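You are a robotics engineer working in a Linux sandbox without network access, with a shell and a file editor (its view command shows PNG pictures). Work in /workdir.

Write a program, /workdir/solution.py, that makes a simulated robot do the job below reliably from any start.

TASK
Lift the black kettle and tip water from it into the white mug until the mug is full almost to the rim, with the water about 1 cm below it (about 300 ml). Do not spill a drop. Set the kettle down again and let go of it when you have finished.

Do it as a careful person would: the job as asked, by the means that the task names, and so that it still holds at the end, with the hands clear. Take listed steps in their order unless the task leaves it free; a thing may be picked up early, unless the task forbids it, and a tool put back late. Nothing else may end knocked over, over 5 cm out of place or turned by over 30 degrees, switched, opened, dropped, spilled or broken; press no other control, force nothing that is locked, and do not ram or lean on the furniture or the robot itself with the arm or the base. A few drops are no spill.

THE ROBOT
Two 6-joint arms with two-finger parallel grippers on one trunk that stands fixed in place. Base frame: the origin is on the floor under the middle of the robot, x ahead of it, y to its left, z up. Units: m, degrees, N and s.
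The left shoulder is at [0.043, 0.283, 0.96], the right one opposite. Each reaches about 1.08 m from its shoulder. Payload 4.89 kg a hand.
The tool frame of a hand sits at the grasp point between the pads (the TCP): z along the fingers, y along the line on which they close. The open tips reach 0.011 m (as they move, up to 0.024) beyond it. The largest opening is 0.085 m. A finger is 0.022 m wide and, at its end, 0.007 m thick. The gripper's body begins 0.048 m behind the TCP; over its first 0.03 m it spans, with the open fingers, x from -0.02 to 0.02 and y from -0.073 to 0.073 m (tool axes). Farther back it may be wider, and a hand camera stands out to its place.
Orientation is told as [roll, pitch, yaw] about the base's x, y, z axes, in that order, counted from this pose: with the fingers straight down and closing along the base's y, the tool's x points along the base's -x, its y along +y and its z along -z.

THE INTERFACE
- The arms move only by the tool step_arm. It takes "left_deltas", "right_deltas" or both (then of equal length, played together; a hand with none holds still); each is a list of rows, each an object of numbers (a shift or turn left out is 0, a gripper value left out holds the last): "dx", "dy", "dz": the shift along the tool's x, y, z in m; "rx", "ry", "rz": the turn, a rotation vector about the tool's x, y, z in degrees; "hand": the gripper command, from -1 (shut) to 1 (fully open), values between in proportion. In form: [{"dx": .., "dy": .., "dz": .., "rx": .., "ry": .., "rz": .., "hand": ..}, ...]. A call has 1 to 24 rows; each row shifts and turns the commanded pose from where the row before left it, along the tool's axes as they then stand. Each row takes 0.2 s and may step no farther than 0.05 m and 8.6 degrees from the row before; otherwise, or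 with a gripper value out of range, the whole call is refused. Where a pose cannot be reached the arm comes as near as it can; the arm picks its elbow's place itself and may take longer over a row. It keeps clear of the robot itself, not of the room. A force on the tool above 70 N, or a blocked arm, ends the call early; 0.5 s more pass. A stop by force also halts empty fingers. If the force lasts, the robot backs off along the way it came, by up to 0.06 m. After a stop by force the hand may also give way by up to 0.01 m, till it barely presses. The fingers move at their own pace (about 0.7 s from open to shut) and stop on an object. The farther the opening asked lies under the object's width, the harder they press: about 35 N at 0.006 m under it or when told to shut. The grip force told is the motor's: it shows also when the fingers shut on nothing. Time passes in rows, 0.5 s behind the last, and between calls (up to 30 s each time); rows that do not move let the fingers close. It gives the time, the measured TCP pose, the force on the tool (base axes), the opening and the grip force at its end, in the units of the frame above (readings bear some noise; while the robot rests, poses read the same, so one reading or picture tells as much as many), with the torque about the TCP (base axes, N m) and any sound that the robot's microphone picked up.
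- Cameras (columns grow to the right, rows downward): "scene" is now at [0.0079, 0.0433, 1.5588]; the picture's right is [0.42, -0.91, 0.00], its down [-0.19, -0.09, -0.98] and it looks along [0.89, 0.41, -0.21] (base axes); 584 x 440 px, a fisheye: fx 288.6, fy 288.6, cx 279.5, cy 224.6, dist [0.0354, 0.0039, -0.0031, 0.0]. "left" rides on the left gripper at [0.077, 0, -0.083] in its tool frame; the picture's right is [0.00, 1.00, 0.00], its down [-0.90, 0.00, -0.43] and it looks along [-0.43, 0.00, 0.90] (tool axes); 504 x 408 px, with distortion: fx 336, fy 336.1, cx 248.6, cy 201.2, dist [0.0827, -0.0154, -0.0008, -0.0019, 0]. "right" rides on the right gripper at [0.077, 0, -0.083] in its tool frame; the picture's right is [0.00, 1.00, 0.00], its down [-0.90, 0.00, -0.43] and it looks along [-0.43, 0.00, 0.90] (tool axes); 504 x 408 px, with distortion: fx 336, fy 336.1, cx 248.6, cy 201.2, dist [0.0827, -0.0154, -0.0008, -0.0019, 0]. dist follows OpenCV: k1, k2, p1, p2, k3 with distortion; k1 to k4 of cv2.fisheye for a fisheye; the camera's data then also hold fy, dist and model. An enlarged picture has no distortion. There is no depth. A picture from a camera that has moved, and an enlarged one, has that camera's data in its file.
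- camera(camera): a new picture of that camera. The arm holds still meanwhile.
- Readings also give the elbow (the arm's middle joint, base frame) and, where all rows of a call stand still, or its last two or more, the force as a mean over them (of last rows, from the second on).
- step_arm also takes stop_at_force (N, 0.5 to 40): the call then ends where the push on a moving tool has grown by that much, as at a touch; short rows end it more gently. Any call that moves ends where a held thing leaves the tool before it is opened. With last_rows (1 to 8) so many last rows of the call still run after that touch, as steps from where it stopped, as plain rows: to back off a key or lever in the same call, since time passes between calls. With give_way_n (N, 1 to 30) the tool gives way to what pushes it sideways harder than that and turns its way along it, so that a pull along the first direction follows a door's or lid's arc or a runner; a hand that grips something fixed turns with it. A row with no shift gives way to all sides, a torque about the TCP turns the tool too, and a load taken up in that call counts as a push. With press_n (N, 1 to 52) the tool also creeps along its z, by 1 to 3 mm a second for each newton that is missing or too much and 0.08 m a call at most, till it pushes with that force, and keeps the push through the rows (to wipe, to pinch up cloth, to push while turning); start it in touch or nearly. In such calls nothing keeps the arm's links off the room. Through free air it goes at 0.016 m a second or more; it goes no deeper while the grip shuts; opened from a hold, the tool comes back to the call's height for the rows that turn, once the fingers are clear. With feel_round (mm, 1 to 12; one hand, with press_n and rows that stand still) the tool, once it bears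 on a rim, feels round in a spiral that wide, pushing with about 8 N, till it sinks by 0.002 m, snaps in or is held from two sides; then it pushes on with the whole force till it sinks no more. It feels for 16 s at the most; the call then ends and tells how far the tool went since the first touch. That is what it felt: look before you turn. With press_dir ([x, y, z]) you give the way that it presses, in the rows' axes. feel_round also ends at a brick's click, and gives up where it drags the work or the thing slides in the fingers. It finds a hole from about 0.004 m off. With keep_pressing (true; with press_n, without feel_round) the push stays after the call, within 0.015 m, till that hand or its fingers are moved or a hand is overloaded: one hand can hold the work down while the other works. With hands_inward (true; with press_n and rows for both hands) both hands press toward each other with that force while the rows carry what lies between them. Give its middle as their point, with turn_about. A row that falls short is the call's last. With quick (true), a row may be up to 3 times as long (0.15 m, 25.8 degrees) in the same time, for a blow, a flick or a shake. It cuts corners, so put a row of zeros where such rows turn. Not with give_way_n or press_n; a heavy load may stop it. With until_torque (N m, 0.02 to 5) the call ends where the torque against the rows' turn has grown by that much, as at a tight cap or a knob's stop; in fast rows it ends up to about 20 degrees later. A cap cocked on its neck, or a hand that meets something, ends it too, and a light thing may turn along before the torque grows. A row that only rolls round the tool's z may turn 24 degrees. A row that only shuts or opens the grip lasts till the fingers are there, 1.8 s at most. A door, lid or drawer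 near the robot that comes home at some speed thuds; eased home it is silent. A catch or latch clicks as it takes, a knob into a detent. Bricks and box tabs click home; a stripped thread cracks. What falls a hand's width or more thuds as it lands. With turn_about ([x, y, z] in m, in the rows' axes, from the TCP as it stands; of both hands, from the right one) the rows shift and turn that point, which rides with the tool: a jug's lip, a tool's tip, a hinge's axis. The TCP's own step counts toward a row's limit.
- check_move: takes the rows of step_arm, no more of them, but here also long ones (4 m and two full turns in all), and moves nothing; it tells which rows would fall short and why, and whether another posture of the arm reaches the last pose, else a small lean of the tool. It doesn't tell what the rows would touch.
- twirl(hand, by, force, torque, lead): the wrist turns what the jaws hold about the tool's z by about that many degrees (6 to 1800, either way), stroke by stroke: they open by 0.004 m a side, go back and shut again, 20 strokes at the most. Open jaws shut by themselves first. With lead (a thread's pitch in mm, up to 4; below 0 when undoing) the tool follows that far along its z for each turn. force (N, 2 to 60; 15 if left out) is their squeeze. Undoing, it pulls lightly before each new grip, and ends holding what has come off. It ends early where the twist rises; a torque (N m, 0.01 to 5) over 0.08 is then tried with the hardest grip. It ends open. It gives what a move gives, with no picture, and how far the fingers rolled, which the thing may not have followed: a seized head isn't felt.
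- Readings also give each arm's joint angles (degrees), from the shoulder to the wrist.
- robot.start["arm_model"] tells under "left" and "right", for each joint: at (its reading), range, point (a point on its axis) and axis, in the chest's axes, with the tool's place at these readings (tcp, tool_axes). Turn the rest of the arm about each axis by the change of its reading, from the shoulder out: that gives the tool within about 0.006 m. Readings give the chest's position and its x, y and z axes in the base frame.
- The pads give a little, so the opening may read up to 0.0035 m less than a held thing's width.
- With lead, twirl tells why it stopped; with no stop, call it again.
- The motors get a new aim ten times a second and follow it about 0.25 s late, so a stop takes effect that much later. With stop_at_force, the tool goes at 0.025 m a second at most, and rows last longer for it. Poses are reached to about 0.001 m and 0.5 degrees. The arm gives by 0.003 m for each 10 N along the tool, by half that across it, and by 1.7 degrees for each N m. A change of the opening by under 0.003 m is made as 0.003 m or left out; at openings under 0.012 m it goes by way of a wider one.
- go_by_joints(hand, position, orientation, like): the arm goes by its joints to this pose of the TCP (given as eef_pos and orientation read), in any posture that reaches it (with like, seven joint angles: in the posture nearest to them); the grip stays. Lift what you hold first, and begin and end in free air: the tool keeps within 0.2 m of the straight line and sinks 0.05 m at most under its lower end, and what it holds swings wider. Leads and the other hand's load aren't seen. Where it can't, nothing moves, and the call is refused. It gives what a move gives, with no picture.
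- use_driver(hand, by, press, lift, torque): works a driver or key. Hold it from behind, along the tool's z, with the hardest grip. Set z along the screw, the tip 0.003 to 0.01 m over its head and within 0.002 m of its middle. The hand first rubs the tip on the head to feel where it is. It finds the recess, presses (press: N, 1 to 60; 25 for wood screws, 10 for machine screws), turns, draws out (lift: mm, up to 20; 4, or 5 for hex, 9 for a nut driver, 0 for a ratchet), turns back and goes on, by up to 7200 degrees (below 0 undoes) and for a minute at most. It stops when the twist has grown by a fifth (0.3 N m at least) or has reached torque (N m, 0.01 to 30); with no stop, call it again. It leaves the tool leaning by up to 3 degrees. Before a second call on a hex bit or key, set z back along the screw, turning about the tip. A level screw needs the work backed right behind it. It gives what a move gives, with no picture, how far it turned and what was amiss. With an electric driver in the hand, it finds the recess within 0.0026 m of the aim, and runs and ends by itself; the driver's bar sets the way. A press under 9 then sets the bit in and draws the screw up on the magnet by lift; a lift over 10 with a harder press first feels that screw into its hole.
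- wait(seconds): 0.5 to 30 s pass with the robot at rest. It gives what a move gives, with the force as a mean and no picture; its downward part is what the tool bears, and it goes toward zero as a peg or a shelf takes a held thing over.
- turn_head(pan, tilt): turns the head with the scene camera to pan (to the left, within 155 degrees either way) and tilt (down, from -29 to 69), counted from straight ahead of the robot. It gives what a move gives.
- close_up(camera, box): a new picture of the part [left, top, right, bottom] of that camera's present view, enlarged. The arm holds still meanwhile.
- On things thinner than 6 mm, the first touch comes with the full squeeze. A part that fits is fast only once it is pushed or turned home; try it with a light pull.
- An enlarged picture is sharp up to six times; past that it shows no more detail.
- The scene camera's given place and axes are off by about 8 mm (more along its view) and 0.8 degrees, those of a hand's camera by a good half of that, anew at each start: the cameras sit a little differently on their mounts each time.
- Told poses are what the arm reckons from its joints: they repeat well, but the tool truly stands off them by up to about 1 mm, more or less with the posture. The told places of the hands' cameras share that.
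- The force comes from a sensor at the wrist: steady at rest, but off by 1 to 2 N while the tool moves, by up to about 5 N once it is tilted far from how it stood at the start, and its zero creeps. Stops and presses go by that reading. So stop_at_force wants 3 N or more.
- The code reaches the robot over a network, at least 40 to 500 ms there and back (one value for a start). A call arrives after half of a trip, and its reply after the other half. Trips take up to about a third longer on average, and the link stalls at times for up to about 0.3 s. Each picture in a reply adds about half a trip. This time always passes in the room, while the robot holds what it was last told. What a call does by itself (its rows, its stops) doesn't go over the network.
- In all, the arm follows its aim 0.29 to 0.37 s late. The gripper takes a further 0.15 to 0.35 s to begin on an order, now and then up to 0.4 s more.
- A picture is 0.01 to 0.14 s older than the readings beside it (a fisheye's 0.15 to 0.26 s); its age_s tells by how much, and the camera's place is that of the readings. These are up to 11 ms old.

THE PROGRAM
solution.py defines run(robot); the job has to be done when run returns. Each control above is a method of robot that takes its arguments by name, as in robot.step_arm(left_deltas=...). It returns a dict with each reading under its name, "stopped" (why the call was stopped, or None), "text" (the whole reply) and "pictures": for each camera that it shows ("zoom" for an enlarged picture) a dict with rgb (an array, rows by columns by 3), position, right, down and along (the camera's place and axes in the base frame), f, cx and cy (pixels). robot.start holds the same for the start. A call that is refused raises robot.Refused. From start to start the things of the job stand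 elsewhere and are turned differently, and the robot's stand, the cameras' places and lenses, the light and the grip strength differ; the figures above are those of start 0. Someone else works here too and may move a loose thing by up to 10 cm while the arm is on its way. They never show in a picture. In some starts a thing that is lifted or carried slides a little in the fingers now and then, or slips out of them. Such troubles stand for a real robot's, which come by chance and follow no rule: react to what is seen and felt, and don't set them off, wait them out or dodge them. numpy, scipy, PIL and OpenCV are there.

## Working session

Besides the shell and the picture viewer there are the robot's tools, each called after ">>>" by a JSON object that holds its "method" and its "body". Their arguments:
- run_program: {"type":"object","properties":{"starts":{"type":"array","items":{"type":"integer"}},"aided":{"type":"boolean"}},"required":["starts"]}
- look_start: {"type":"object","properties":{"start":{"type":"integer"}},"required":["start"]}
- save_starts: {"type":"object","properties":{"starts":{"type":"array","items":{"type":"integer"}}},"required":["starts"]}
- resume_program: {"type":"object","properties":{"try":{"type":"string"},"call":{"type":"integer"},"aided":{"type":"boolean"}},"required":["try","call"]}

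Start 0 reads:
t: 0.0
left_eef_pos: [0.5117, 0.2284, 1.2274]
left_orientation: [0.0, 0.0, 0.0]
left_ft_force: [0.0, 0.0, 0.0]
left_torque: [0.0, 0.0, 0.0]
left_gripper_width: 0.0851
left_grip_force: 0.1
left_joint angles: [7.1, -1.4, 0.0, 79.0, 77.5, 90.0, 7.1]
left_elbow: [0.0489, 0.414, 1.3849]
right_eef_pos: [0.3768, -0.0917, 1.247]
right_orientation: [0.1, -0.1, 0.1]
right_ft_force: [0.0, 0.0, 0.0]
right_torque: [0.0, 0.0, 0.0]
right_gripper_width: 0.0851
right_grip_force: 0.0
right_joint angles: [28.9, -5.6, 0.0, 80.0, 74.4, 90.0, 28.8]
right_elbow: [0.02, -0.434, 1.3831]
chest position: [0.0, 0.0001, 0.9599]
chest axes: [[1.0, 0.0, 0.0], [0.0, 1.0, 0.0], [0.0, 0.0, 1.0]]
head pan, tilt: [24.8, 11.9]
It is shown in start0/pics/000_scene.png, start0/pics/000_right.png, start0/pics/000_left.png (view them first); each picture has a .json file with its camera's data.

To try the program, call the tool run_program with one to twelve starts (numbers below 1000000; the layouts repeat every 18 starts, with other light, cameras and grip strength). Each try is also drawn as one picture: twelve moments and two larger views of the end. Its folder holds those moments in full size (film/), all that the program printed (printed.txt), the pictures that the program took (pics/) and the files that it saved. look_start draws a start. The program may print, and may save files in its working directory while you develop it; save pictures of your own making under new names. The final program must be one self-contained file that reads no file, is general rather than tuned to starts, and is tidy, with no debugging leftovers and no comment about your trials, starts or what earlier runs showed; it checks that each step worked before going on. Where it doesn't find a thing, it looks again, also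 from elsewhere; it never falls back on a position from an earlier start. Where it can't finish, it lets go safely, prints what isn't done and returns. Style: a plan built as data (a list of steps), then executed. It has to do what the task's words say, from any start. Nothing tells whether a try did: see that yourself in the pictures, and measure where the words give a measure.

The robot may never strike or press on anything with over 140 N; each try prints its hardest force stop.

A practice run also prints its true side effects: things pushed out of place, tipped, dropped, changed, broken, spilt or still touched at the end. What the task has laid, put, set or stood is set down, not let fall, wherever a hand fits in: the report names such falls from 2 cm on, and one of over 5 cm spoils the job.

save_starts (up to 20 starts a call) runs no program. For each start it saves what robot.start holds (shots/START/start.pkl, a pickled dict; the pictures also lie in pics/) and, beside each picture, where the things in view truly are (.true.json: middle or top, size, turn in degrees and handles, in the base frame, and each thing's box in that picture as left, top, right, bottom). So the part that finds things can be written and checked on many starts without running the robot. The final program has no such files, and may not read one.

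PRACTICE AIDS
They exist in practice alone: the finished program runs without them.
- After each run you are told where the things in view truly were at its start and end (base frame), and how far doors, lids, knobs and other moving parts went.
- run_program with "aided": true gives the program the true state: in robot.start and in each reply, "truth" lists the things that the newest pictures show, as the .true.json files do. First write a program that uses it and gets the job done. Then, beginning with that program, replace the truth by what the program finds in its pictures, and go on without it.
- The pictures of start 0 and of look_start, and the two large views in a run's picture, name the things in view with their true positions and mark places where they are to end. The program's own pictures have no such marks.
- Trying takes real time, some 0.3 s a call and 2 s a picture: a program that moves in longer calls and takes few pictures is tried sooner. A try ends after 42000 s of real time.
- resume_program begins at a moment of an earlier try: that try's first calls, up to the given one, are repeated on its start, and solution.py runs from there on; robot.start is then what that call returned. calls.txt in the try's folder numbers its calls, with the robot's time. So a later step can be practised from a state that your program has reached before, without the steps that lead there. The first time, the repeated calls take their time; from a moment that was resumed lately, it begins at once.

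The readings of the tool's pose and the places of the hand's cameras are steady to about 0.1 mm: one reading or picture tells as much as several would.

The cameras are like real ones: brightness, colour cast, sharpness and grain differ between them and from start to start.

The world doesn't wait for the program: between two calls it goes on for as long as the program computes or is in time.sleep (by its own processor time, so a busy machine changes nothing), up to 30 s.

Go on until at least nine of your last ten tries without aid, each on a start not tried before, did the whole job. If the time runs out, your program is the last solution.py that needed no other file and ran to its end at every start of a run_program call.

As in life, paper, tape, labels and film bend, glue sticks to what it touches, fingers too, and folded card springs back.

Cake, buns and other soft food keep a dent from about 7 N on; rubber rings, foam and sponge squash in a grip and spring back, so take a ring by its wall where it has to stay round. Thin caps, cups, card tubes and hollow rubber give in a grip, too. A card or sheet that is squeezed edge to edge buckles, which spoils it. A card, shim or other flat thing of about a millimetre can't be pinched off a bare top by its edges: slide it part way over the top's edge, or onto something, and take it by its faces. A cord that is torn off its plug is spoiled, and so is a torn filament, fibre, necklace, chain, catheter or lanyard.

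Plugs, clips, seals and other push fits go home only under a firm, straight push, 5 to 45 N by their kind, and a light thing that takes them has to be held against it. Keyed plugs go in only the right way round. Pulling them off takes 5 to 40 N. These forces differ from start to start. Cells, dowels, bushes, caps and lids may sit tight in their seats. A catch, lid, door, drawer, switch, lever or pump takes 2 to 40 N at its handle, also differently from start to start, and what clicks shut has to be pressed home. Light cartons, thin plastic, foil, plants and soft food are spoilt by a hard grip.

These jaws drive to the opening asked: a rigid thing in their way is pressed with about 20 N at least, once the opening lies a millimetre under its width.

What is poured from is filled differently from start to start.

```bash
cd /workdir; ls -laR . | head -50; cat start0/pics/*.json; nproc; free -g; python3 -c "import cv2, numpy, scipy; print(cv2.__version__, numpy.__version__, scipy.__version__)"
```

```text
.:
total 16
drwxr-xr-x  4 agent agent 4096 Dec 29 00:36 .
drwxr-xr-x 22 root  root  4096 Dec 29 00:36 ..
drwxr-xr-x  2 agent agent 4096 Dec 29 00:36 pics
drwxr-xr-x  3 agent agent 4096 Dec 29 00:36 start0

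./pics:
total 8
drwxr-xr-x 2 agent agent 4096 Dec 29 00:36 .
drwxr-xr-x 4 agent agent 4096 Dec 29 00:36 ..

./start0:
total 12
drwxr-xr-x 3 agent agent 4096 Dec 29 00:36 .
drwxr-xr-x 4 agent agent 4096 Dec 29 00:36 ..
drwxr-xr-x 2 agent agent 4096 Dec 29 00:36 pics

./start0/pics:
total 800
drwxr-xr-x 2 agent agent   4096 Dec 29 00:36 .
drwxr-xr-x 3 agent agent   4096 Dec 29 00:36 ..
-rw-r--r-- 1 agent agent    272 Jan  1  1970 000_left.json
-rw-r--r-- 1 agent agent 241061 Jan  1  1970 000_left.png
-rw-r--r-- 1 agent agent    275 Jan  1  1970 000_right.json
-rw-r--r-- 1 agent agent 231391 Jan  1  1970 000_right.png
-rw-r--r-- 1 agent agent    269 Jan  1  1970 000_scene.json
-rw-r--r-- 1 agent agent 323351 Jan  1  1970 000_scene.png
{"position": [0.4341, 0.2278, 1.3119], "right": [-0.0, 1.0, -0.0006], "down": [0.9024, 0.0003, 0.431], "along": [0.431, -0.0004, -0.9024], "f": 336.0, "cx": 248.6, "cy": 201.2, "fy": 336.1, "dist": [0.0827, -0.0154, -0.0008, -0.0019, 0], "model": "radial", "age_s": 0.047}{"position": [0.2991, -0.0925, 1.3297], "right": [-0.0012, 1.0, 0.0002], "down": [0.9017, 0.001, 0.4324], "along": [0.4324, 0.0008, -0.9017], "f": 336.0, "cx": 248.6, "cy": 201.2, "fy": 336.1, "dist": [0.0827, -0.0154, -0.0008, -0.0019, 0], "model": "radial", "age_s": 0.044}{"position": [0.0079, 0.0433, 1.5588], "right": [0.4189, -0.908, 0.0], "down": [-0.1871, -0.0863, -0.9785], "along": [0.8886, 0.4099, -0.206], "f": 288.6, "cx": 279.5, "cy": 224.6, "fy": 288.6, "dist": [0.0354, 0.0039, -0.0031, 0.0], "model": "fisheye", "age_s": 0.235}2
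               total        used        free      shared  buff/cache   available
Mem:               3           0           3           0           0           3
Swap:              0           0           0
4.12.0 2.3.5 1.16.1
```

View /workdir/start0/pics/000_scene.png

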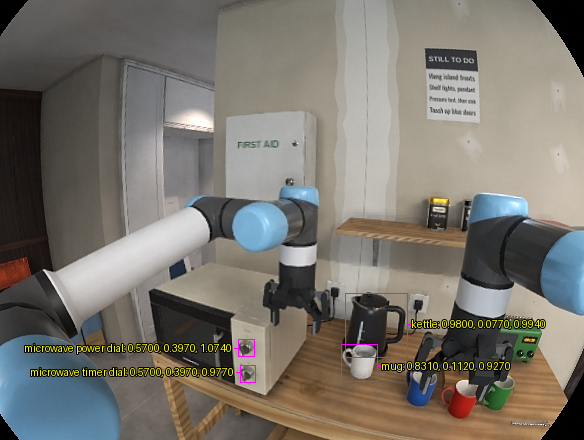

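View /workdir/start0/pics/000_right.png

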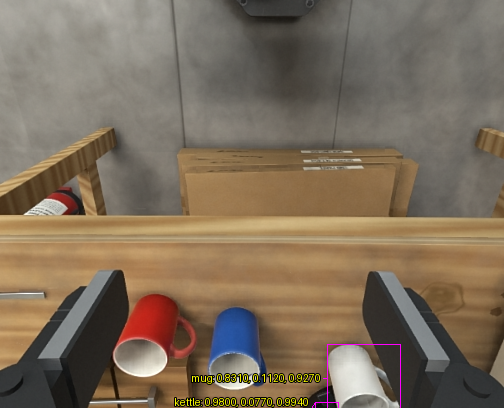

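View /workdir/start0/pics/000_left.png

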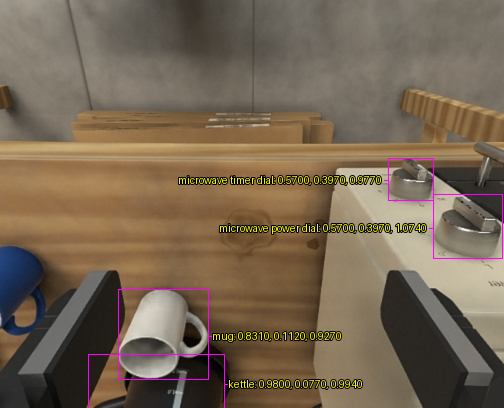

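>>> {"method": "save_starts", "body": {"starts": [0,1,2,3,4,5,6,7,8,9,10,11,12,13,14,15,16,17]}}

```text
shots/0: start.pkl, pics/000_scene.true.json, pics/000_right.true.json, pics/000_left.true.json
shots/1: start.pkl, pics/000_scene.true.json, pics/000_right.true.json, pics/000_left.true.json
shots/2: start.pkl, pics/000_scene.true.json, pics/000_right.true.json, pics/000_left.true.json
shots/3: start.pkl, pics/000_scene.true.json, pics/000_right.true.json, pics/000_left.true.json
shots/4: start.pkl, pics/000_scene.true.json, pics/000_right.true.json, pics/000_left.true.json
shots/5: start.pkl, pics/000_scene.true.json, pics/000_right.true.json, pics/000_left.true.json
shots/6: start.pkl, pics/000_scene.true.json, pics/000_right.true.json, pics/000_left.true.json
shots/7: start.pkl, pics/000_scene.true.json, pics/000_right.true.json, pics/000_left.true.json
shots/8: start.pkl, pics/000_scene.true.json, pics/000_right.true.json, pics/000_left.true.json
shots/9: start.pkl, pics/000_scene.true.json, pics/000_right.true.json, pics/000_left.true.json
shots/10: start.pkl, pics/000_scene.true.json, pics/000_right.true.json, pics/000_left.true.json
shots/11: start.pkl, pics/000_scene.true.json, pics/000_right.true.json, pics/000_left.true.json
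shots/12: start.pkl, pics/000_scene.true.json, pics/000_right.true.json, pics/000_left.true.json
shots/13: start.pkl, pics/000_scene.true.json, pics/000_right.true.json, pics/000_left.true.json
shots/14: start.pkl, pics/000_scene.true.json, pics/000_right.true.json, pics/000_left.true.json
shots/15: start.pkl, pics/000_scene.true.json, pics/000_right.true.json, pics/000_left.true.json
shots/16: start.pkl, pics/000_scene.true.json, pics/000_right.true.json, pics/000_left.true.json
shots/17: start.pkl, pics/000_scene.true.json, pics/000_right.true.json, pics/000_left.true.json
```

```bash
cd /workdir; ls shots/0 shots/0/pics; cat shots/0/pics/000_scene.true.json; echo; python3 -c "
import pickle
d=pickle.load(open('shots/0/start.pkl','rb'))
for k,v in d.items():
    if k=='pictures':
        for c,p in v.items(): print(c,{a:(b if a!='rgb' else b.shape) for a,b in p.items()})
    else: print(k,':',v)
"
```

```text
shots/0:
pics
start.pkl

shots/0/pics:
000_left.json
000_left.png
000_left.true.json
000_right.json
000_right.png
000_right.true.json
000_scene.json
000_scene.png
000_scene.true.json
{"time_s": 0.0, "things": [{"name": "kettle", "centre": [0.98, 0.077, 0.994], "size": [0.219, 0.156, 0.196], "yaw": -90.0, "tilt": 0, "foot_top_z": [0.896, 1.092], "handles": [[0.98, -0.017, 1.009]], "box": [345, 293, 407, 357]}, {"name": "mug", "centre": [0.831, 0.112, 0.927], "size": [0.116, 0.078, 0.095], "yaw": 82.0, "tilt": 0, "foot_top_z": [0.88, 0.975], "handles": [[0.838, 0.165, 0.935]], "box": [341, 344, 377, 381]}, {"name": "microwave power dial", "centre": [0.57, 0.397, 1.074], "handles": [[0.57, 0.397, 1.074]], "moves": "turns", "axis": [1.0, 0.0, 0.0], "pivot": [0.584, 0.397, 1.074], "now": 180.0, "shut_open": [0.0, 180.0], "box": [238, 339, 254, 356]}, {"name": "microwave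 timer dial", "centre": [0.57, 0.397, 0.977], "handles": [[0.57, 0.397, 0.977]], "moves": "turns", "axis": [1.0, 0.0, 0.0], "pivot": [0.584, 0.397, 0.977], "now": -0.0, "shut_open": [0.0, 300.0], "box": [240, 365, 255, 382]}]}
stopped : None
text : t: 0.0
left_eef_pos: [0.5117, 0.2284, 1.2274]
left_orientation: [0.0, 0.0, 0.0]
left_ft_force: [0.0, 0.0, 0.0]
left_torque: [0.0, 0.0, 0.0]
left_gripper_width: 0.0851
left_grip_force: 0.1
left_joint angles: [7.1, -1.4, 0.0, 79.0, 77.5, 90.0, 7.1]
left_elbow: [0.0489, 0.414, 1.3849]
right_eef_pos: [0.3768, -0.0917, 1.247]
right_orientation: [0.1, -0.1, 0.1]
right_ft_force: [0.0, 0.0, 0.0]
right_torque: [0.0, 0.0, 0.0]
right_gripper_width: 0.0851
right_grip_force: 0.0
right_joint angles: [28.9, -5.6, 0.0, 80.0, 74.4, 90.0, 28.8]
right_elbow: [0.02, -0.434, 1.3831]
chest position: [0.0, 0.0001, 0.9599]
chest axes: [[1.0, 0.0, 0.0], [0.0, 1.0, 0.0], [0.0, 0.0, 1.0]]
head pan, tilt: [24.8, 11.9]
t : 0.0
left_eef_pos : [0.5117, 0.2284, 1.2274]
left_orientation : [0.0, 0.0, 0.0]
left_ft_force : [0.0, 0.0, 0.0]
left_torque : [0.0, 0.0, 0.0]
left_gripper_width : 0.0851
left_grip_force : 0.1
left_joint angles : [7.1, -1.4, 0.0, 79.0, 77.5, 90.0, 7.1]
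left_elbow : [0.0489, 0.414, 1.3849]
right_eef_pos : [0.3768, -0.0917, 1.247]
right_orientation : [0.1, -0.1, 0.1]
right_ft_force : [0.0, 0.0, 0.0]
right_torque : [0.0, 0.0, 0.0]
right_gripper_width : 0.0851
right_grip_force : 0.0
right_joint angles : [28.9, -5.6, 0.0, 80.0, 74.4, 90.0, 28.8]
right_elbow : [0.02, -0.434, 1.3831]
chest position : [0.0, 0.0001, 0.9599]
chest axes : [[1.0, 0.0, 0.0], [0.0, 1.0, 0.0], [0.0, 0.0, 1.0]]
head pan, tilt : [24.8, 11.9]
scene {'position': array([0.0079, 0.0433, 1.5588]), 'right': array([ 0.4189, -0.908 ,  0.    ]), 'down': array([-0.1871, -0.0863, -0.9785]), 'along': array([ 0.8886,  0.4099, -0.206 ]), 'f': 288.6, 'cx': 279.5, 'cy': 224.6, 'fy': 288.6, 'dist': array([ 0.0354,  0.0039, -0.0031,  0.    ]), 'model': 'fisheye', 'age_s': 0.235, 'rgb': (440, 584, 3)}
right {'position': array([ 0.2991, -0.0925,  1.3297]), 'right': array([-1.2e-03,  1.0e+00,  2.0e-04]), 'down': array([0.9017, 0.001 , 0.4324]), 'along': array([ 4.324e-01,  8.000e-04, -9.017e-01]), 'f': 336.0, 'cx': 248.6, 'cy': 201.2, 'fy': 336.1, 'dist': array([ 0.0827, -0.0154, -0.0008, -0.0019,  0.    ]), 'model': 'radial', 'age_s': 0.044, 'rgb': (408, 504, 3)}
left {'position': array([0.4341, 0.2278, 1.3119]), 'right': array([-0.e+00,  1.e+00, -6.e-04]), 'down': array([9.024e-01, 3.000e-04, 4.310e-01]), 'along': array([ 4.310e-01, -4.000e-04, -9.024e-01]), 'f': 336.0, 'cx': 248.6, 'cy': 201.2, 'fy': 336.1, 'dist': array([ 0.0827, -0.0154, -0.0008, -0.0019,  0.    ]), 'model': 'radial', 'age_s': 0.047, 'rgb': (408, 504, 3)}
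arm_model : {'left': {'at': [7.1, -1.44, 0.0, 78.97, 77.51, 89.99, 7.12], 'range': [[-170.0, 170.0], [-95.0, 112.0], [0.0, 0.0], [2.0, 164.0], [-66.0, 273.0], [-170.0, 170.0], [-175.0, 175.0]], 'point': [[0.06, 0.42, 0.0], [0.0429, 0.2831, 0.0], [0.0429, 0.2831, 0.0], [0.0486, 0.4144, 0.4249], [0.4284, 0.3671, 0.5095], [0.4127, 0.241, 0.5095], [0.5119, 0.2287, 0.4094]], 'axis': [[0.0, 0.0, -1.0], [0.1236, 0.9923, 0.0], [0.0, 0.0, 0.0], [0.1236, 0.9923, 0.0], [-0.1236, -0.9923, 0.0], [0.9923, -0.1236, -0.0004], [0.0004, 0.0002, 1.0]], 'slides': [False, False, False, False, False, False, False], 'tcp': [0.5118, 0.2286, 0.2674], 'tool_axes': [[-1.0, -0.0003, 0.0004], [-0.0003, 1.0, -0.0002], [-0.0004, -0.0002, -1.0]]}, 'right': {'at': [28.9, -5.65, 0.0, 79.97, 74.39, 89.98, 28.84], 'range': [[-170.0, 170.0], [-95.0, 112.0], [0.0, 0.0], [2.0, 164.0], [-66.0, 273.0], [-170.0, 170.0], [-175.0, 175.0]], 'point': [[0.06, -0.42, 0.0], [-0.0067, -0.2992, 0.0], [-0.0067, -0.2992, 0.0], [0.02, -0.4341, 0.4229], [0.3504, -0.2517, 0.5289], [0.289, -0.1405, 0.5289], [0.3766, -0.0921, 0.429]], 'axis': [[0.0, 0.0, 1.0], [-0.4833, 0.8754, 0.0], [0.0, 0.0, 0.0], [-0.4833, 0.8754, 0.0], [0.4833, -0.8754, 0.0], [-0.8754, -0.4833, -0.0013], [0.0009, 0.0009, -1.0]], 'slides': [False, False, False, False, False, False, False], 'tcp': [0.3768, -0.0919, 0.287], 'tool_axes': [[-1.0, -0.0012, -0.0009], [-0.0012, 1.0, 0.0009], [0.0009, 0.0009, -1.0]]}}
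```

```bash
cd /workdir; python3 -c "
import pickle, json, numpy as np
from PIL import Image
ims=[]
for s in range(18):
    d=pickle.load(open(f'shots/{s}/start.pkl','rb'))
    ims.append(d['pictures']['scene']['rgb'])
    print(s, d['left_eef_pos'], d['right_eef_pos'], d['left_orientation'], d['right_orientation'], d['chest position'], d['head pan, tilt'], d['pictures']['scene']['rgb'].shape)
    for t in json.load(open(f'shots/{s}/pics/000_scene.true.json')): 
        if 'dial' not in str(t): print('    ',t)
for k in range(3):
    W=Image.new('RGB',(584*3,440*2))
    for i in range(6):
        W.paste(Image.fromarray(ims[k*6+i]),((i%3)*584,(i//3)*440))
    W.save(f'pics/ov{k}.png')
"
```

```text
0 [0.5117, 0.2284, 1.2274] [0.3768, -0.0917, 1.247] [0.0, 0.0, 0.0] [0.1, -0.1, 0.1] [0.0, 0.0001, 0.9599] [24.8, 11.9] (440, 584, 3)
     time_s
     things
1 [0.4203, 0.2201, 1.2636] [0.3768, -0.0929, 1.2543] [0.0, 0.0, 0.0] [-0.1, 0.0, 0.0] [0.0, 0.0001, 0.9602] [-17.7, 25.2] (440, 584, 3)
     time_s
     things
2 [0.5039, 0.2459, 1.224] [0.4553, -0.1338, 1.2076] [0.0, 0.0, 0.0] [0.0, -0.1, 0.0] [-0.0001, 0.0, 0.96] [0.5, 37.3] (440, 584, 3)
     time_s
     things
3 [0.3597, 0.1452, 1.3035] [0.3557, -0.1556, 1.2786] [0.0, -0.1, 0.0] [0.1, 0.0, 0.0] [-0.0001, -0.0001, 0.96] [-15.7, 33.7] (440, 584, 3)
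     time_s
     things
4 [0.4753, 0.2966, 1.2586] [0.3698, -0.1196, 1.2755] [0.0, 0.0, 0.0] [0.0, 0.0, 0.0] [0.0001, -0.0001, 0.96] [15.4, 17.8] (440, 584, 3)
     time_s
     things
5 [0.3619, 0.1396, 1.2608] [0.4499, -0.1511, 1.2126] [0.0, 0.0, 0.0] [0.0, -0.1, 0.0] [-0.0, -0.0, 0.9601] [13.7, 24.5] (440, 584, 3)
     time_s
     things
6 [0.4395, 0.178, 1.2503] [0.3577, -0.15, 1.2729] [0.0, 0.0, 0.0] [0.3, 0.0, 0.0] [0.0, -0.0001, 0.9599] [6.0, 33.1] (440, 584, 3)
     time_s
     things
7 [0.4159, 0.2282, 1.2536] [0.3791, -0.0847, 1.2566] [0.0, 0.0, 0.0] [0.0, -0.1, -0.1] [0.0001, 0.0, 0.9599] [16.0, 25.0] (440, 584, 3)
     time_s
     things
8 [0.4435, 0.1672, 1.2319] [0.5106, -0.2307, 1.229] [0.0, 0.0, 0.0] [0.0, 0.0, 0.0] [0.0001, -0.0002, 0.9601] [9.1, 22.4] (440, 584, 3)
     time_s
     things
9 [0.4929, 0.2669, 1.2366] [0.3758, -0.0973, 1.2306] [0.0, 0.0, 0.0] [0.1, -0.1, 0.0] [0.0001, -0.0001, 0.96] [-5.3, 48.2] (440, 584, 3)
     time_s
     things
10 [0.4152, 0.2296, 1.2593] [0.4552, -0.1322, 1.2245] [0.0, 0.0, 0.0] [0.0, 0.0, 0.0] [0.0002, 0.0001, 0.9601] [-23.6, 35.1] (440, 584, 3)
     time_s
     things
11 [0.4331, 0.192, 1.2286] [0.3635, -0.1352, 1.2697] [0.0, 0.0, 0.0] [0.0, 0.1, 0.1] [-0.0002, -0.0, 0.9599] [15.9, 45.6] (440, 584, 3)
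     time_s
     things
12 [0.3549, 0.1568, 1.2931] [0.368, -0.1234, 1.2744] [0.1, 0.0, -0.1] [0.0, 0.0, 0.0] [-0.0001, 0.0001, 0.96] [23.1, 56.2] (440, 584, 3)
     time_s
     things
13 [0.4419, 0.1731, 1.2309] [0.3437, -0.1806, 1.3083] [0.0, 0.0, 0.2] [0.1, 0.0, 0.0] [-0.0, 0.0001, 0.9599] [6.9, 24.3] (440, 584, 3)
     time_s
     things
14 [0.4393, 0.1788, 1.233] [0.4283, -0.2031, 1.2641] [0.0, 0.0, 0.0] [0.0, 0.0, 0.0] [-0.0001, -0.0, 0.9601] [9.8, 34.6] (440, 584, 3)
     time_s
     things
15 [0.3417, 0.1824, 1.2985] [0.4935, -0.2674, 1.2379] [0.0, 0.1, 0.0] [-0.1, 0.0, -0.1] [-0.0, 0.0001, 0.96] [13.1, 33.2] (440, 584, 3)
     time_s
     things
16 [0.4479, 0.1571, 1.2511] [0.3677, -0.1245, 1.26] [-0.1, -0.1, 0.1] [0.0, 0.0, 0.0] [0.0, 0.0, 0.96] [4.5, 34.6] (440, 584, 3)
     time_s
     things
17 [0.417, 0.2263, 1.2696] [0.5046, -0.2448, 1.2278] [0.0, 0.0, 0.0] [0.0, 0.1, 0.0] [0.0001, 0.0002, 0.9601] [25.1, 14.5] (440, 584, 3)
     time_s
     things
```

```bash
cd /workdir; python3 -c "
import json
for s in range(18):
    seen={}
    for c in ['scene','left','right']:
        for t in json.load(open(f'shots/{s}/pics/000_{c}.true.json'))['things']: seen[t['name']]=t
    print(s,[k for k in seen if k not in('kettle','mug')])
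    for k in ('kettle','mug'):
        if k in seen:
            t=seen[k]; print('    ',k,t['centre'],t['size'],t['yaw'],t['foot_top_z'],t.get('handles'))
"
```

```text
0 ['microwave power dial', 'microwave timer dial']
     kettle [0.98, 0.077, 0.994] [0.219, 0.156, 0.196] -90.0 [0.896, 1.092] [[0.98, -0.017, 1.009]]
     mug [0.831, 0.112, 0.927] [0.116, 0.078, 0.095] 82.0 [0.88, 0.975] [[0.838, 0.165, 0.935]]
1 ['microwave power dial', 'microwave timer dial']
     kettle [1.03, 0.077, 0.994] [0.219, 0.156, 0.196] -90.0 [0.896, 1.092] [[1.03, -0.017, 1.009]]
     mug [0.792, 0.141, 0.927] [0.116, 0.078, 0.095] 17.0 [0.88, 0.975] [[0.843, 0.157, 0.935]]
2 ['microwave power dial', 'microwave timer dial', 'microwave door']
     kettle [1.03, 0.027, 0.994] [0.219, 0.156, 0.196] -90.0 [0.896, 1.092] [[1.03, -0.067, 1.009]]
     mug [0.775, 0.016, 0.927] [0.116, 0.078, 0.095] -55.0 [0.88, 0.975] [[0.806, -0.028, 0.935]]
3 ['microwave power dial', 'microwave timer dial']
     kettle [0.98, 0.027, 0.994] [0.219, 0.156, 0.196] -90.0 [0.896, 1.092] [[0.98, -0.067, 1.009]]
     mug [0.695, -0.036, 0.927] [0.116, 0.078, 0.095] -12.0 [0.88, 0.975] [[0.747, -0.046, 0.935]]
4 ['microwave power dial', 'microwave timer dial', 'microwave door']
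     kettle [0.98, 0.027, 0.994] [0.219, 0.156, 0.196] -90.0 [0.896, 1.092] [[0.98, -0.067, 1.009]]
     mug [0.671, 0.091, 0.927] [0.116, 0.078, 0.095] 48.0 [0.88, 0.975] [[0.707, 0.131, 0.935]]
5 ['microwave power dial', 'microwave timer dial']
     kettle [1.03, -0.023, 0.994] [0.219, 0.156, 0.196] -90.0 [0.896, 1.092] [[1.03, -0.117, 1.009]]
     mug [0.733, 0.034, 0.927] [0.116, 0.078, 0.095] 39.0 [0.88, 0.975] [[0.775, 0.068, 0.935]]
6 ['microwave power dial', 'microwave timer dial']
     kettle [0.98, 0.027, 0.994] [0.219, 0.156, 0.196] -90.0 [0.896, 1.092] [[0.98, -0.067, 1.009]]
     mug [0.823, -0.024, 0.927] [0.116, 0.078, 0.095] -74.0 [0.88, 0.975] [[0.838, -0.076, 0.935]]
7 ['microwave power dial', 'microwave timer dial']
     kettle [0.98, 0.027, 0.994] [0.219, 0.156, 0.196] -90.0 [0.896, 1.092] [[0.98, -0.067, 1.009]]
     mug [0.714, 0.131, 0.927] [0.116, 0.078, 0.095] 165.0 [0.88, 0.975] [[0.662, 0.144, 0.935]]
8 ['microwave power dial', 'microwave timer dial']
     kettle [0.98, 0.027, 0.994] [0.219, 0.156, 0.196] -90.0 [0.896, 1.092] [[0.98, -0.067, 1.009]]
     mug [0.76, -0.188, 0.927] [0.116, 0.078, 0.095] 40.0 [0.88, 0.975] [[0.801, -0.154, 0.935]]
9 ['microwave power dial', 'microwave timer dial', 'microwave door']
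     kettle [0.98, 0.077, 0.994] [0.219, 0.156, 0.196] -90.0 [0.896, 1.092] [[0.98, -0.017, 1.009]]
     mug [0.728, 0.058, 0.927] [0.116, 0.078, 0.095] 133.0 [0.88, 0.975] [[0.692, 0.098, 0.935]]
10 ['microwave power dial', 'microwave timer dial']
     kettle [1.03, 0.027, 0.994] [0.219, 0.156, 0.196] -90.0 [0.896, 1.092] [[1.03, -0.067, 1.009]]
     mug [0.735, 0.071, 0.927] [0.116, 0.078, 0.095] 121.0 [0.88, 0.975] [[0.707, 0.117, 0.935]]
11 ['microwave power dial', 'microwave timer dial']
     kettle [0.98, 0.027, 0.994] [0.219, 0.156, 0.196] -90.0 [0.896, 1.092] [[0.98, -0.067, 1.009]]
     mug [0.791, -0.007, 0.927] [0.116, 0.078, 0.095] 60.0 [0.88, 0.975] [[0.818, 0.039, 0.935]]
12 ['microwave power dial']
     kettle [1.03, 0.077, 0.994] [0.219, 0.156, 0.196] -90.0 [0.896, 1.092] [[1.03, -0.017, 1.009]]
     mug [0.688, 0.048, 0.927] [0.116, 0.078, 0.095] -153.0 [0.88, 0.975] [[0.641, 0.023, 0.935]]
13 ['microwave power dial', 'microwave timer dial']
     kettle [1.03, -0.023, 0.994] [0.219, 0.156, 0.196] -90.0 [0.896, 1.092] [[1.03, -0.117, 1.009]]
     mug [0.819, -0.048, 0.927] [0.116, 0.078, 0.095] -156.0 [0.88, 0.975] [[0.77, -0.07, 0.935]]
14 ['microwave power dial', 'microwave timer dial']
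     kettle [0.98, 0.077, 0.994] [0.219, 0.156, 0.196] -90.0 [0.896, 1.092] [[0.98, -0.017, 1.009]]
     mug [0.725, -0.074, 0.927] [0.116, 0.078, 0.095] 157.0 [0.88, 0.975] [[0.675, -0.053, 0.935]]
15 ['microwave power dial', 'microwave timer dial']
     kettle [0.98, -0.023, 0.994] [0.219, 0.156, 0.196] -90.0 [0.896, 1.092] [[0.98, -0.117, 1.009]]
     mug [0.72, -0.439, 0.927] [0.116, 0.078, 0.095] 80.0 [0.88, 0.975] [[0.729, -0.387, 0.935]]
16 ['microwave power dial', 'microwave timer dial']
     kettle [0.98, 0.027, 0.994] [0.219, 0.156, 0.196] -90.0 [0.896, 1.092] [[0.98, -0.067, 1.009]]
     mug [0.693, 0.024, 0.927] [0.116, 0.078, 0.095] 169.0 [0.88, 0.975] [[0.641, 0.034, 0.935]]
17 ['microwave power dial', 'microwave timer dial', 'microwave door']
     kettle [0.98, -0.023, 0.994] [0.219, 0.156, 0.196] -90.0 [0.896, 1.092] [[0.98, -0.117, 1.009]]
     mug [0.76, -0.417, 0.927] [0.116, 0.078, 0.095] 120.0 [0.88, 0.975] [[0.733, -0.371, 0.935]]
```

View /workdir/pics/ov0.png

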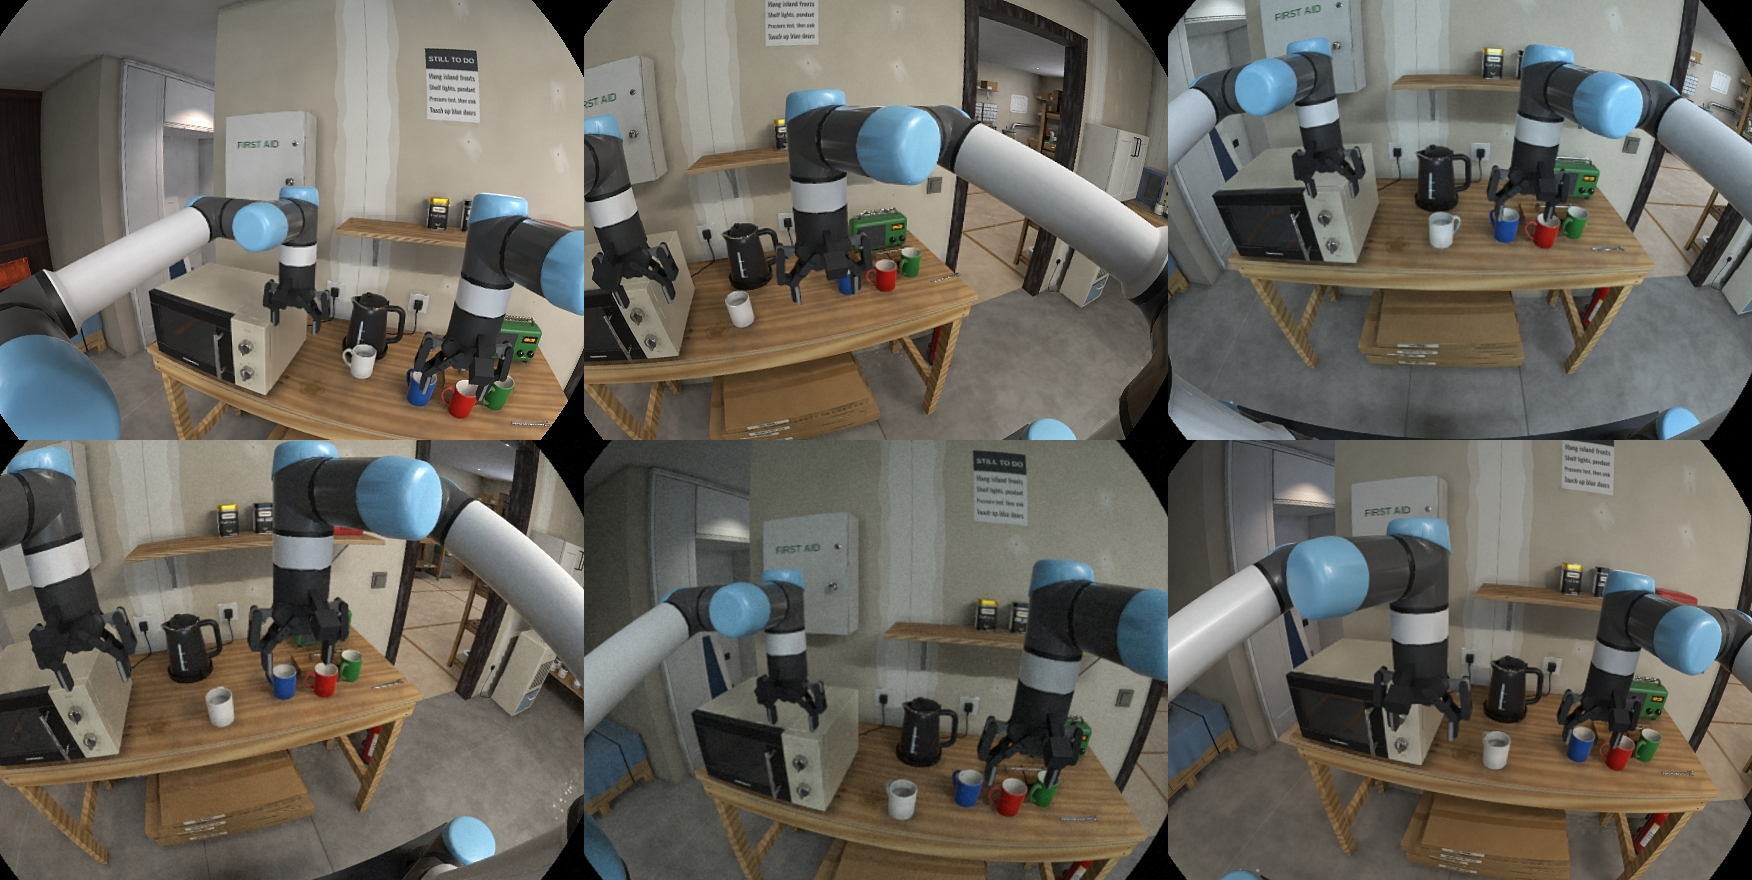

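View /workdir/pics/ov1.png

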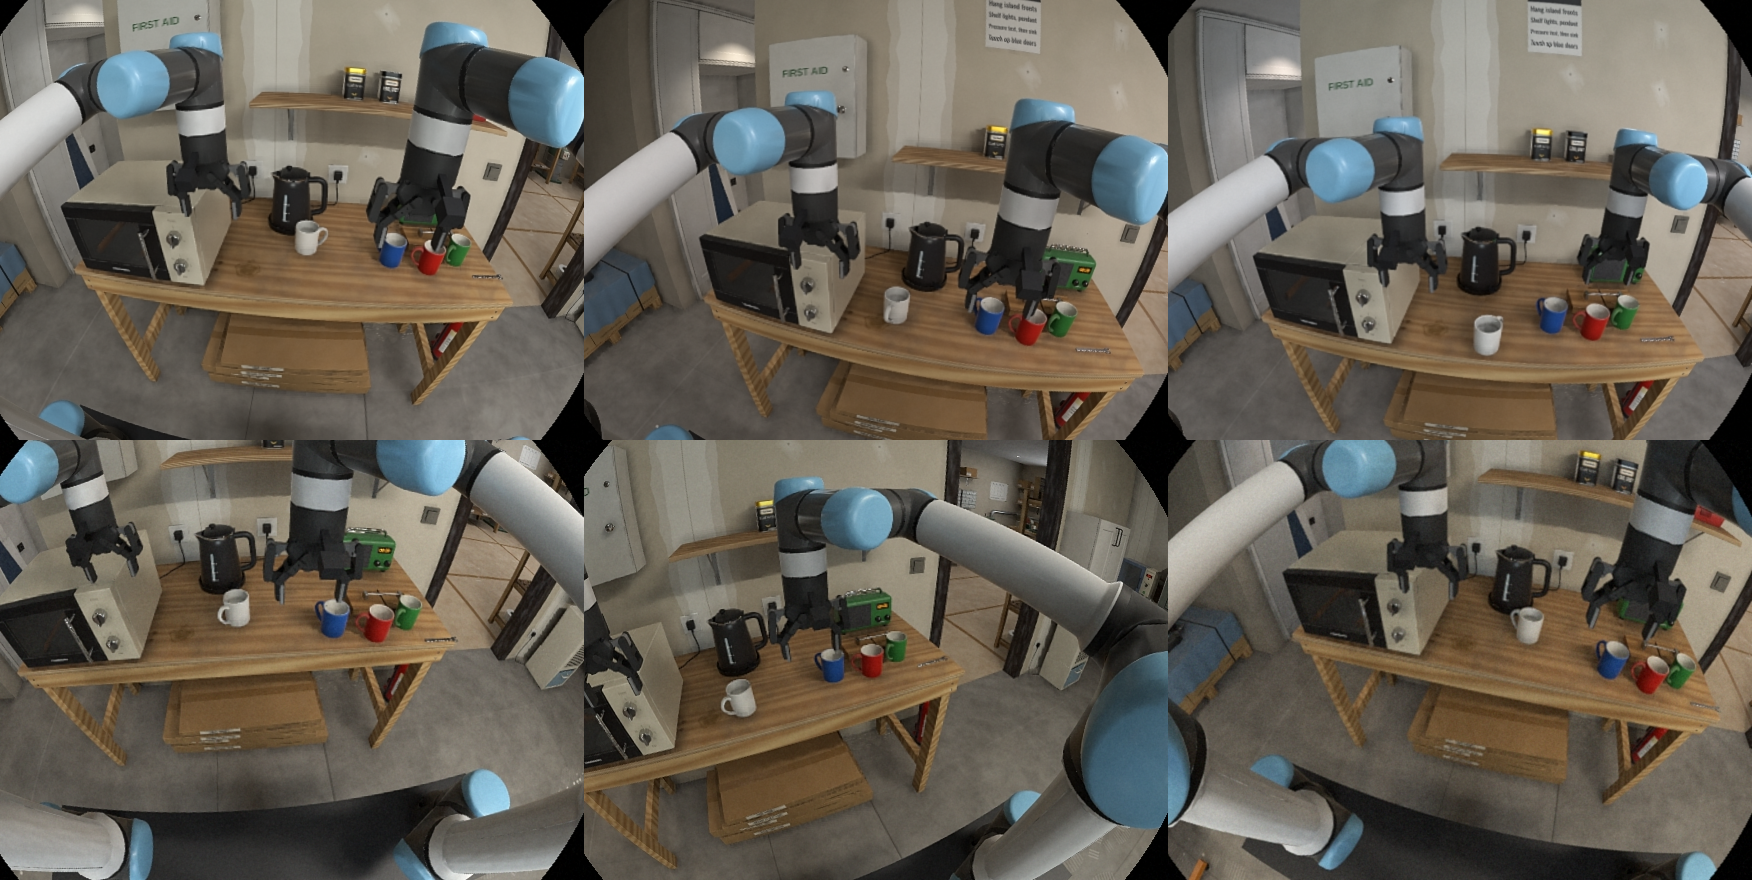

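View /workdir/pics/ov2.png

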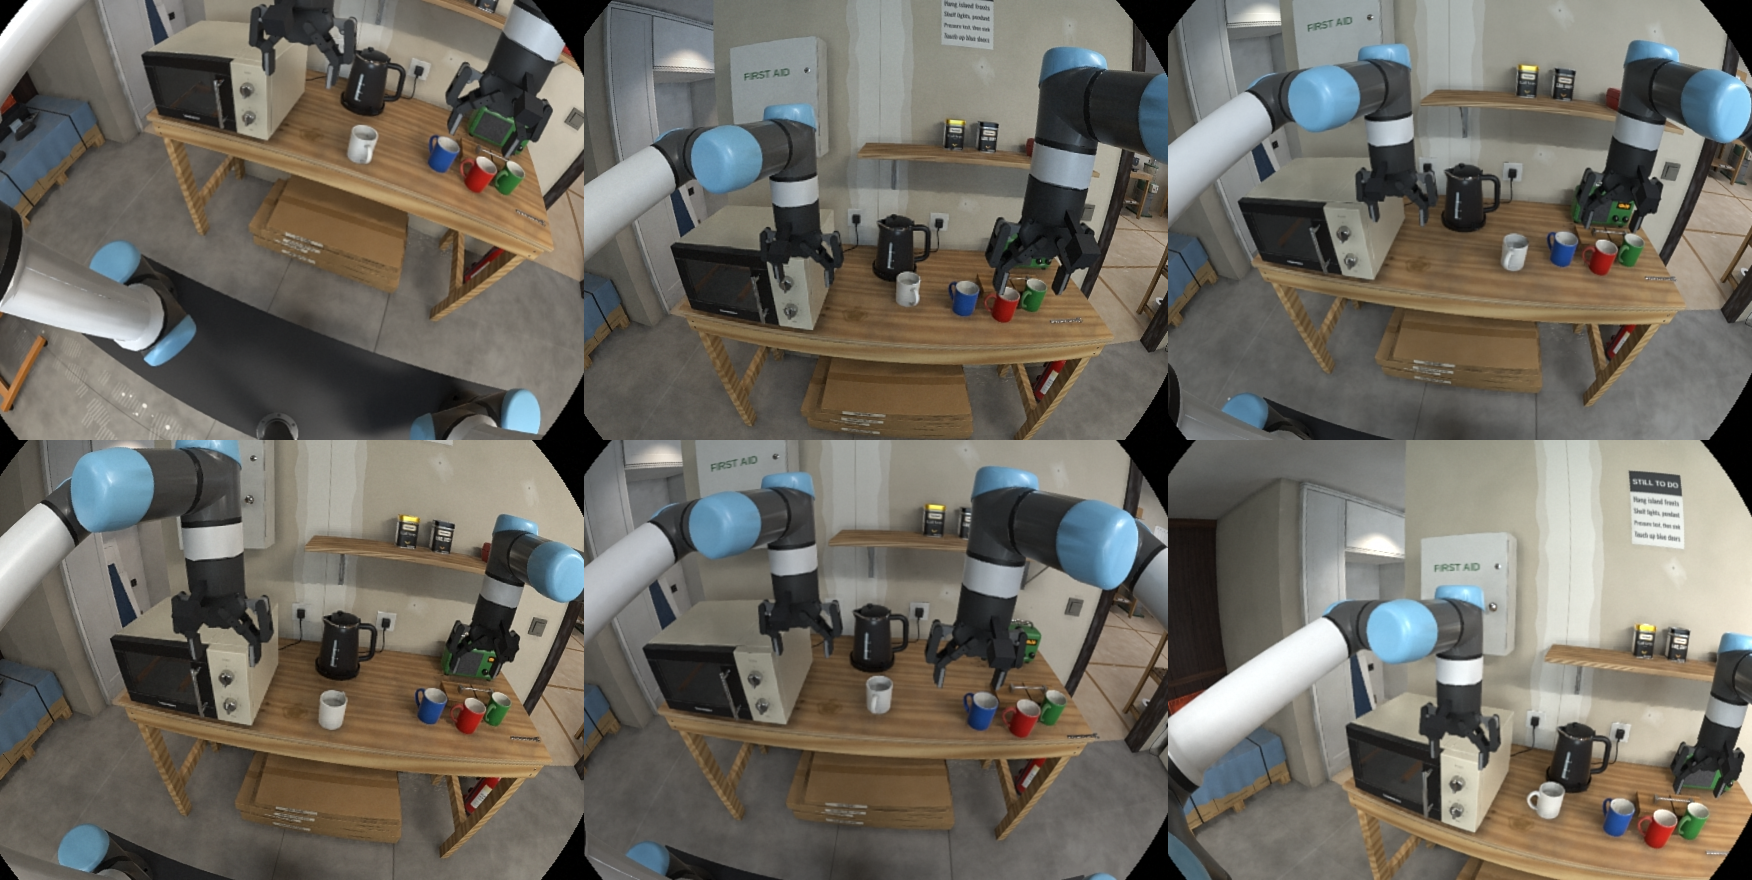

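```bash
cd /workdir; python3 -c "
import json
for s in range(18):
    print(s)
    seen=set()
    for c in ['scene','left','right']:
        for t in json.load(open(f'shots/{s}/pics/000_{c}.true.json'))['things']:
            if t['name']!='kettle' and 'dial' not in t['name']:
                k=(t['name'],tuple(t['centre']))
                if k not in seen: print('    ',c,t['name'],t['centre'],t.get('size'),t.get('yaw'),t.get('handles'))
                seen.add(k)
"
python3 -c "
import pickle
for s in range(18):
    d=pickle.load(open(f'shots/{s}/start.pkl','rb'))
    for c in ['scene','left','right']:
        p=d['pictures'][c]; print(s,c,p['rgb'].shape,p['f'],p['fy'],p['cx'],p['cy'],p['dist'],p['model'])
" | head -20
```

```text
0
     scene mug [0.831, 0.112, 0.927] [0.116, 0.078, 0.095] 82.0 [[0.838, 0.165, 0.935]]
1
     scene mug [0.792, 0.141, 0.927] [0.116, 0.078, 0.095] 17.0 [[0.843, 0.157, 0.935]]
2
     scene mug [0.775, 0.016, 0.927] [0.116, 0.078, 0.095] -55.0 [[0.806, -0.028, 0.935]]
     scene microwave door [0.648, 0.576, 1.021] None None [[0.596, 0.431, 1.021]]
3
     scene mug [0.695, -0.036, 0.927] [0.116, 0.078, 0.095] -12.0 [[0.747, -0.046, 0.935]]
4
     scene mug [0.671, 0.091, 0.927] [0.116, 0.078, 0.095] 48.0 [[0.707, 0.131, 0.935]]
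     scene microwave door [0.598, 0.576, 1.021] None None [[0.546, 0.431, 1.021]]
5
     scene mug [0.733, 0.034, 0.927] [0.116, 0.078, 0.095] 39.0 [[0.775, 0.068, 0.935]]
6
     scene mug [0.823, -0.024, 0.927] [0.116, 0.078, 0.095] -74.0 [[0.838, -0.076, 0.935]]
7
     scene mug [0.714, 0.131, 0.927] [0.116, 0.078, 0.095] 165.0 [[0.662, 0.144, 0.935]]
8
     scene mug [0.651, 0.0, 0.927] [0.116, 0.078, 0.095] -32.0 [[0.696, -0.028, 0.935]]
     scene mug [0.72, -0.318, 0.927] [0.116, 0.078, 0.095] 80.0 [[0.729, -0.266, 0.935]]
     scene mug [0.76, -0.188, 0.927] [0.116, 0.078, 0.095] 40.0 [[0.801, -0.154, 0.935]]
9
     scene mug [0.728, 0.058, 0.927] [0.116, 0.078, 0.095] 133.0 [[0.692, 0.098, 0.935]]
     scene microwave door [0.598, 0.626, 1.021] None None [[0.546, 0.481, 1.021]]
10
     scene mug [0.735, 0.071, 0.927] [0.116, 0.078, 0.095] 121.0 [[0.707, 0.117, 0.935]]
11
     scene mug [0.791, -0.007, 0.927] [0.116, 0.078, 0.095] 60.0 [[0.818, 0.039, 0.935]]
12
     scene mug [0.688, 0.048, 0.927] [0.116, 0.078, 0.095] -153.0 [[0.641, 0.023, 0.935]]
13
     scene mug [0.819, -0.048, 0.927] [0.116, 0.078, 0.095] -156.0 [[0.77, -0.07, 0.935]]
14
     scene mug [0.725, -0.074, 0.927] [0.116, 0.078, 0.095] 157.0 [[0.675, -0.053, 0.935]]
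15
     scene mug [0.685, 0.003, 0.927] [0.116, 0.078, 0.095] -24.0 [[0.734, -0.02, 0.935]]
     scene mug [0.76, -0.309, 0.927] [0.116, 0.078, 0.095] 40.0 [[0.801, -0.275, 0.935]]
     scene mug [0.72, -0.439, 0.927] [0.116, 0.078, 0.095] 80.0 [[0.729, -0.387, 0.935]]
16
     scene mug [0.693, 0.024, 0.927] [0.116, 0.078, 0.095] 169.0 [[0.641, 0.034, 0.935]]
17
     scene mug [0.765, 0.074, 0.927] [0.116, 0.078, 0.095] 108.0 [[0.748, 0.125, 0.935]]
     scene mug [0.72, -0.287, 0.927] [0.116, 0.078, 0.095] 80.0 [[0.729, -0.235, 0.935]]
     scene mug [0.76, -0.157, 0.927] [0.116, 0.078, 0.095] 40.0 [[0.801, -0.123, 0.935]]
     scene microwave door [0.598, 0.526, 1.021] None None [[0.546, 0.381, 1.021]]
     scene mug [0.76, -0.417, 0.927] [0.116, 0.078, 0.095] 120.0 [[0.733, -0.371, 0.935]]
0 scene (440, 584, 3) 288.6 288.6 279.5 224.6 [ 0.0354  0.0039 -0.0031  0.    ] fisheye
0 left (408, 504, 3) 336.0 336.1 248.6 201.2 [ 0.0827 -0.0154 -0.0008 -0.0019  0.    ] radial
0 right (408, 504, 3) 336.0 336.1 248.6 201.2 [ 0.0827 -0.0154 -0.0008 -0.0019  0.    ] radial
1 scene (440, 584, 3) 288.6 288.6 279.5 224.6 [ 0.0354  0.0039 -0.0031  0.    ] fisheye
1 left (408, 504, 3) 336.0 336.1 248.6 201.2 [ 0.0827 -0.0154 -0.0008 -0.0019  0.    ] radial
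1 right (408, 504, 3) 336.0 336.1 248.6 201.2 [ 0.0827 -0.0154 -0.0008 -0.0019  0.    ] radial
2 scene (440, 584, 3) 288.6 288.6 279.5 224.6 [ 0.0354  0.0039 -0.0031  0.    ] fisheye
2 left (408, 504, 3) 336.0 336.1 248.6 201.2 [ 0.0827 -0.0154 -0.0008 -0.0019  0.    ] radial
2 right (408, 504, 3) 336.0 336.1 248.6 201.2 [ 0.0827 -0.0154 -0.0008 -0.0019  0.    ] radial
3 scene (440, 584, 3) 288.6 288.6 279.5 224.6 [ 0.0354  0.0039 -0.0031  0.    ] fisheye
3 left (408, 504, 3) 336.0 336.1 248.6 201.2 [ 0.0827 -0.0154 -0.0008 -0.0019  0.    ] radial
3 right (408, 504, 3) 336.0 336.1 248.6 201.2 [ 0.0827 -0.0154 -0.0008 -0.0019  0.    ] radial
4 scene (440, 584, 3) 288.6 288.6 279.5 224.6 [ 0.0354  0.0039 -0.0031  0.    ] fisheye
4 left (408, 504, 3) 336.0 336.1 248.6 201.2 [ 0.0827 -0.0154 -0.0008 -0.0019  0.    ] radial
4 right (408, 504, 3) 336.0 336.1 248.6 201.2 [ 0.0827 -0.0154 -0.0008 -0.0019  0.    ] radial
5 scene (440, 584, 3) 288.6 288.6 279.5 224.6 [ 0.0354  0.0039 -0.0031  0.    ] fisheye
5 left (408, 504, 3) 336.0 336.1 248.6 201.2 [ 0.0827 -0.0154 -0.0008 -0.0019  0.    ] radial
5 right (408, 504, 3) 336.0 336.1 248.6 201.2 [ 0.0827 -0.0154 -0.0008 -0.0019  0.    ] radial
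6 scene (440, 584, 3) 288.6 288.6 279.5 224.6 [ 0.0354  0.0039 -0.0031  0.    ] fisheye
6 left (408, 504, 3) 336.0 336.1 248.6 201.2 [ 0.0827 -0.0154 -0.0008 -0.0019  0.    ] radial
```

>>> {"method": "look_start", "body": {"start": 8}}

```text
t: 0.0
left_eef_pos: [0.4435, 0.1672, 1.2319]
left_orientation: [0.0, 0.0, 0.0]
left_ft_force: [0.0, 0.0, 0.0]
left_torque: [0.0, 0.0, 0.0]
left_gripper_width: 0.0851
left_grip_force: 0.1
left_joint angles: [16.4, -5.6, 0.0, 82.2, 76.5, 90.0, 16.4]
left_elbow: [0.0179, 0.4249, 1.3831]
right_eef_pos: [0.5106, -0.2307, 1.229]
right_orientation: [0.0, 0.0, 0.0]
right_ft_force: [0.0, 0.0, 0.0]
right_torque: [0.0, 0.0, 0.0]
right_gripper_width: 0.0851
right_grip_force: 0.1
right_joint angles: [6.9, -1.7, 0.0, 79.0, 77.3, 90.0, 6.9]
right_elbow: [0.047, -0.4148, 1.3851]
chest position: [0.0001, -0.0002, 0.9601]
chest axes: [[1.0, 0.0, 0.0], [0.0, 1.0, 0.0], [0.0, 0.0, 1.0]]
head pan, tilt: [9.1, 22.4]
pictures: runs/002_start8/pics/000_scene.png, runs/002_start8/pics/000_right.png, runs/002_start8/pics/000_left.png
```

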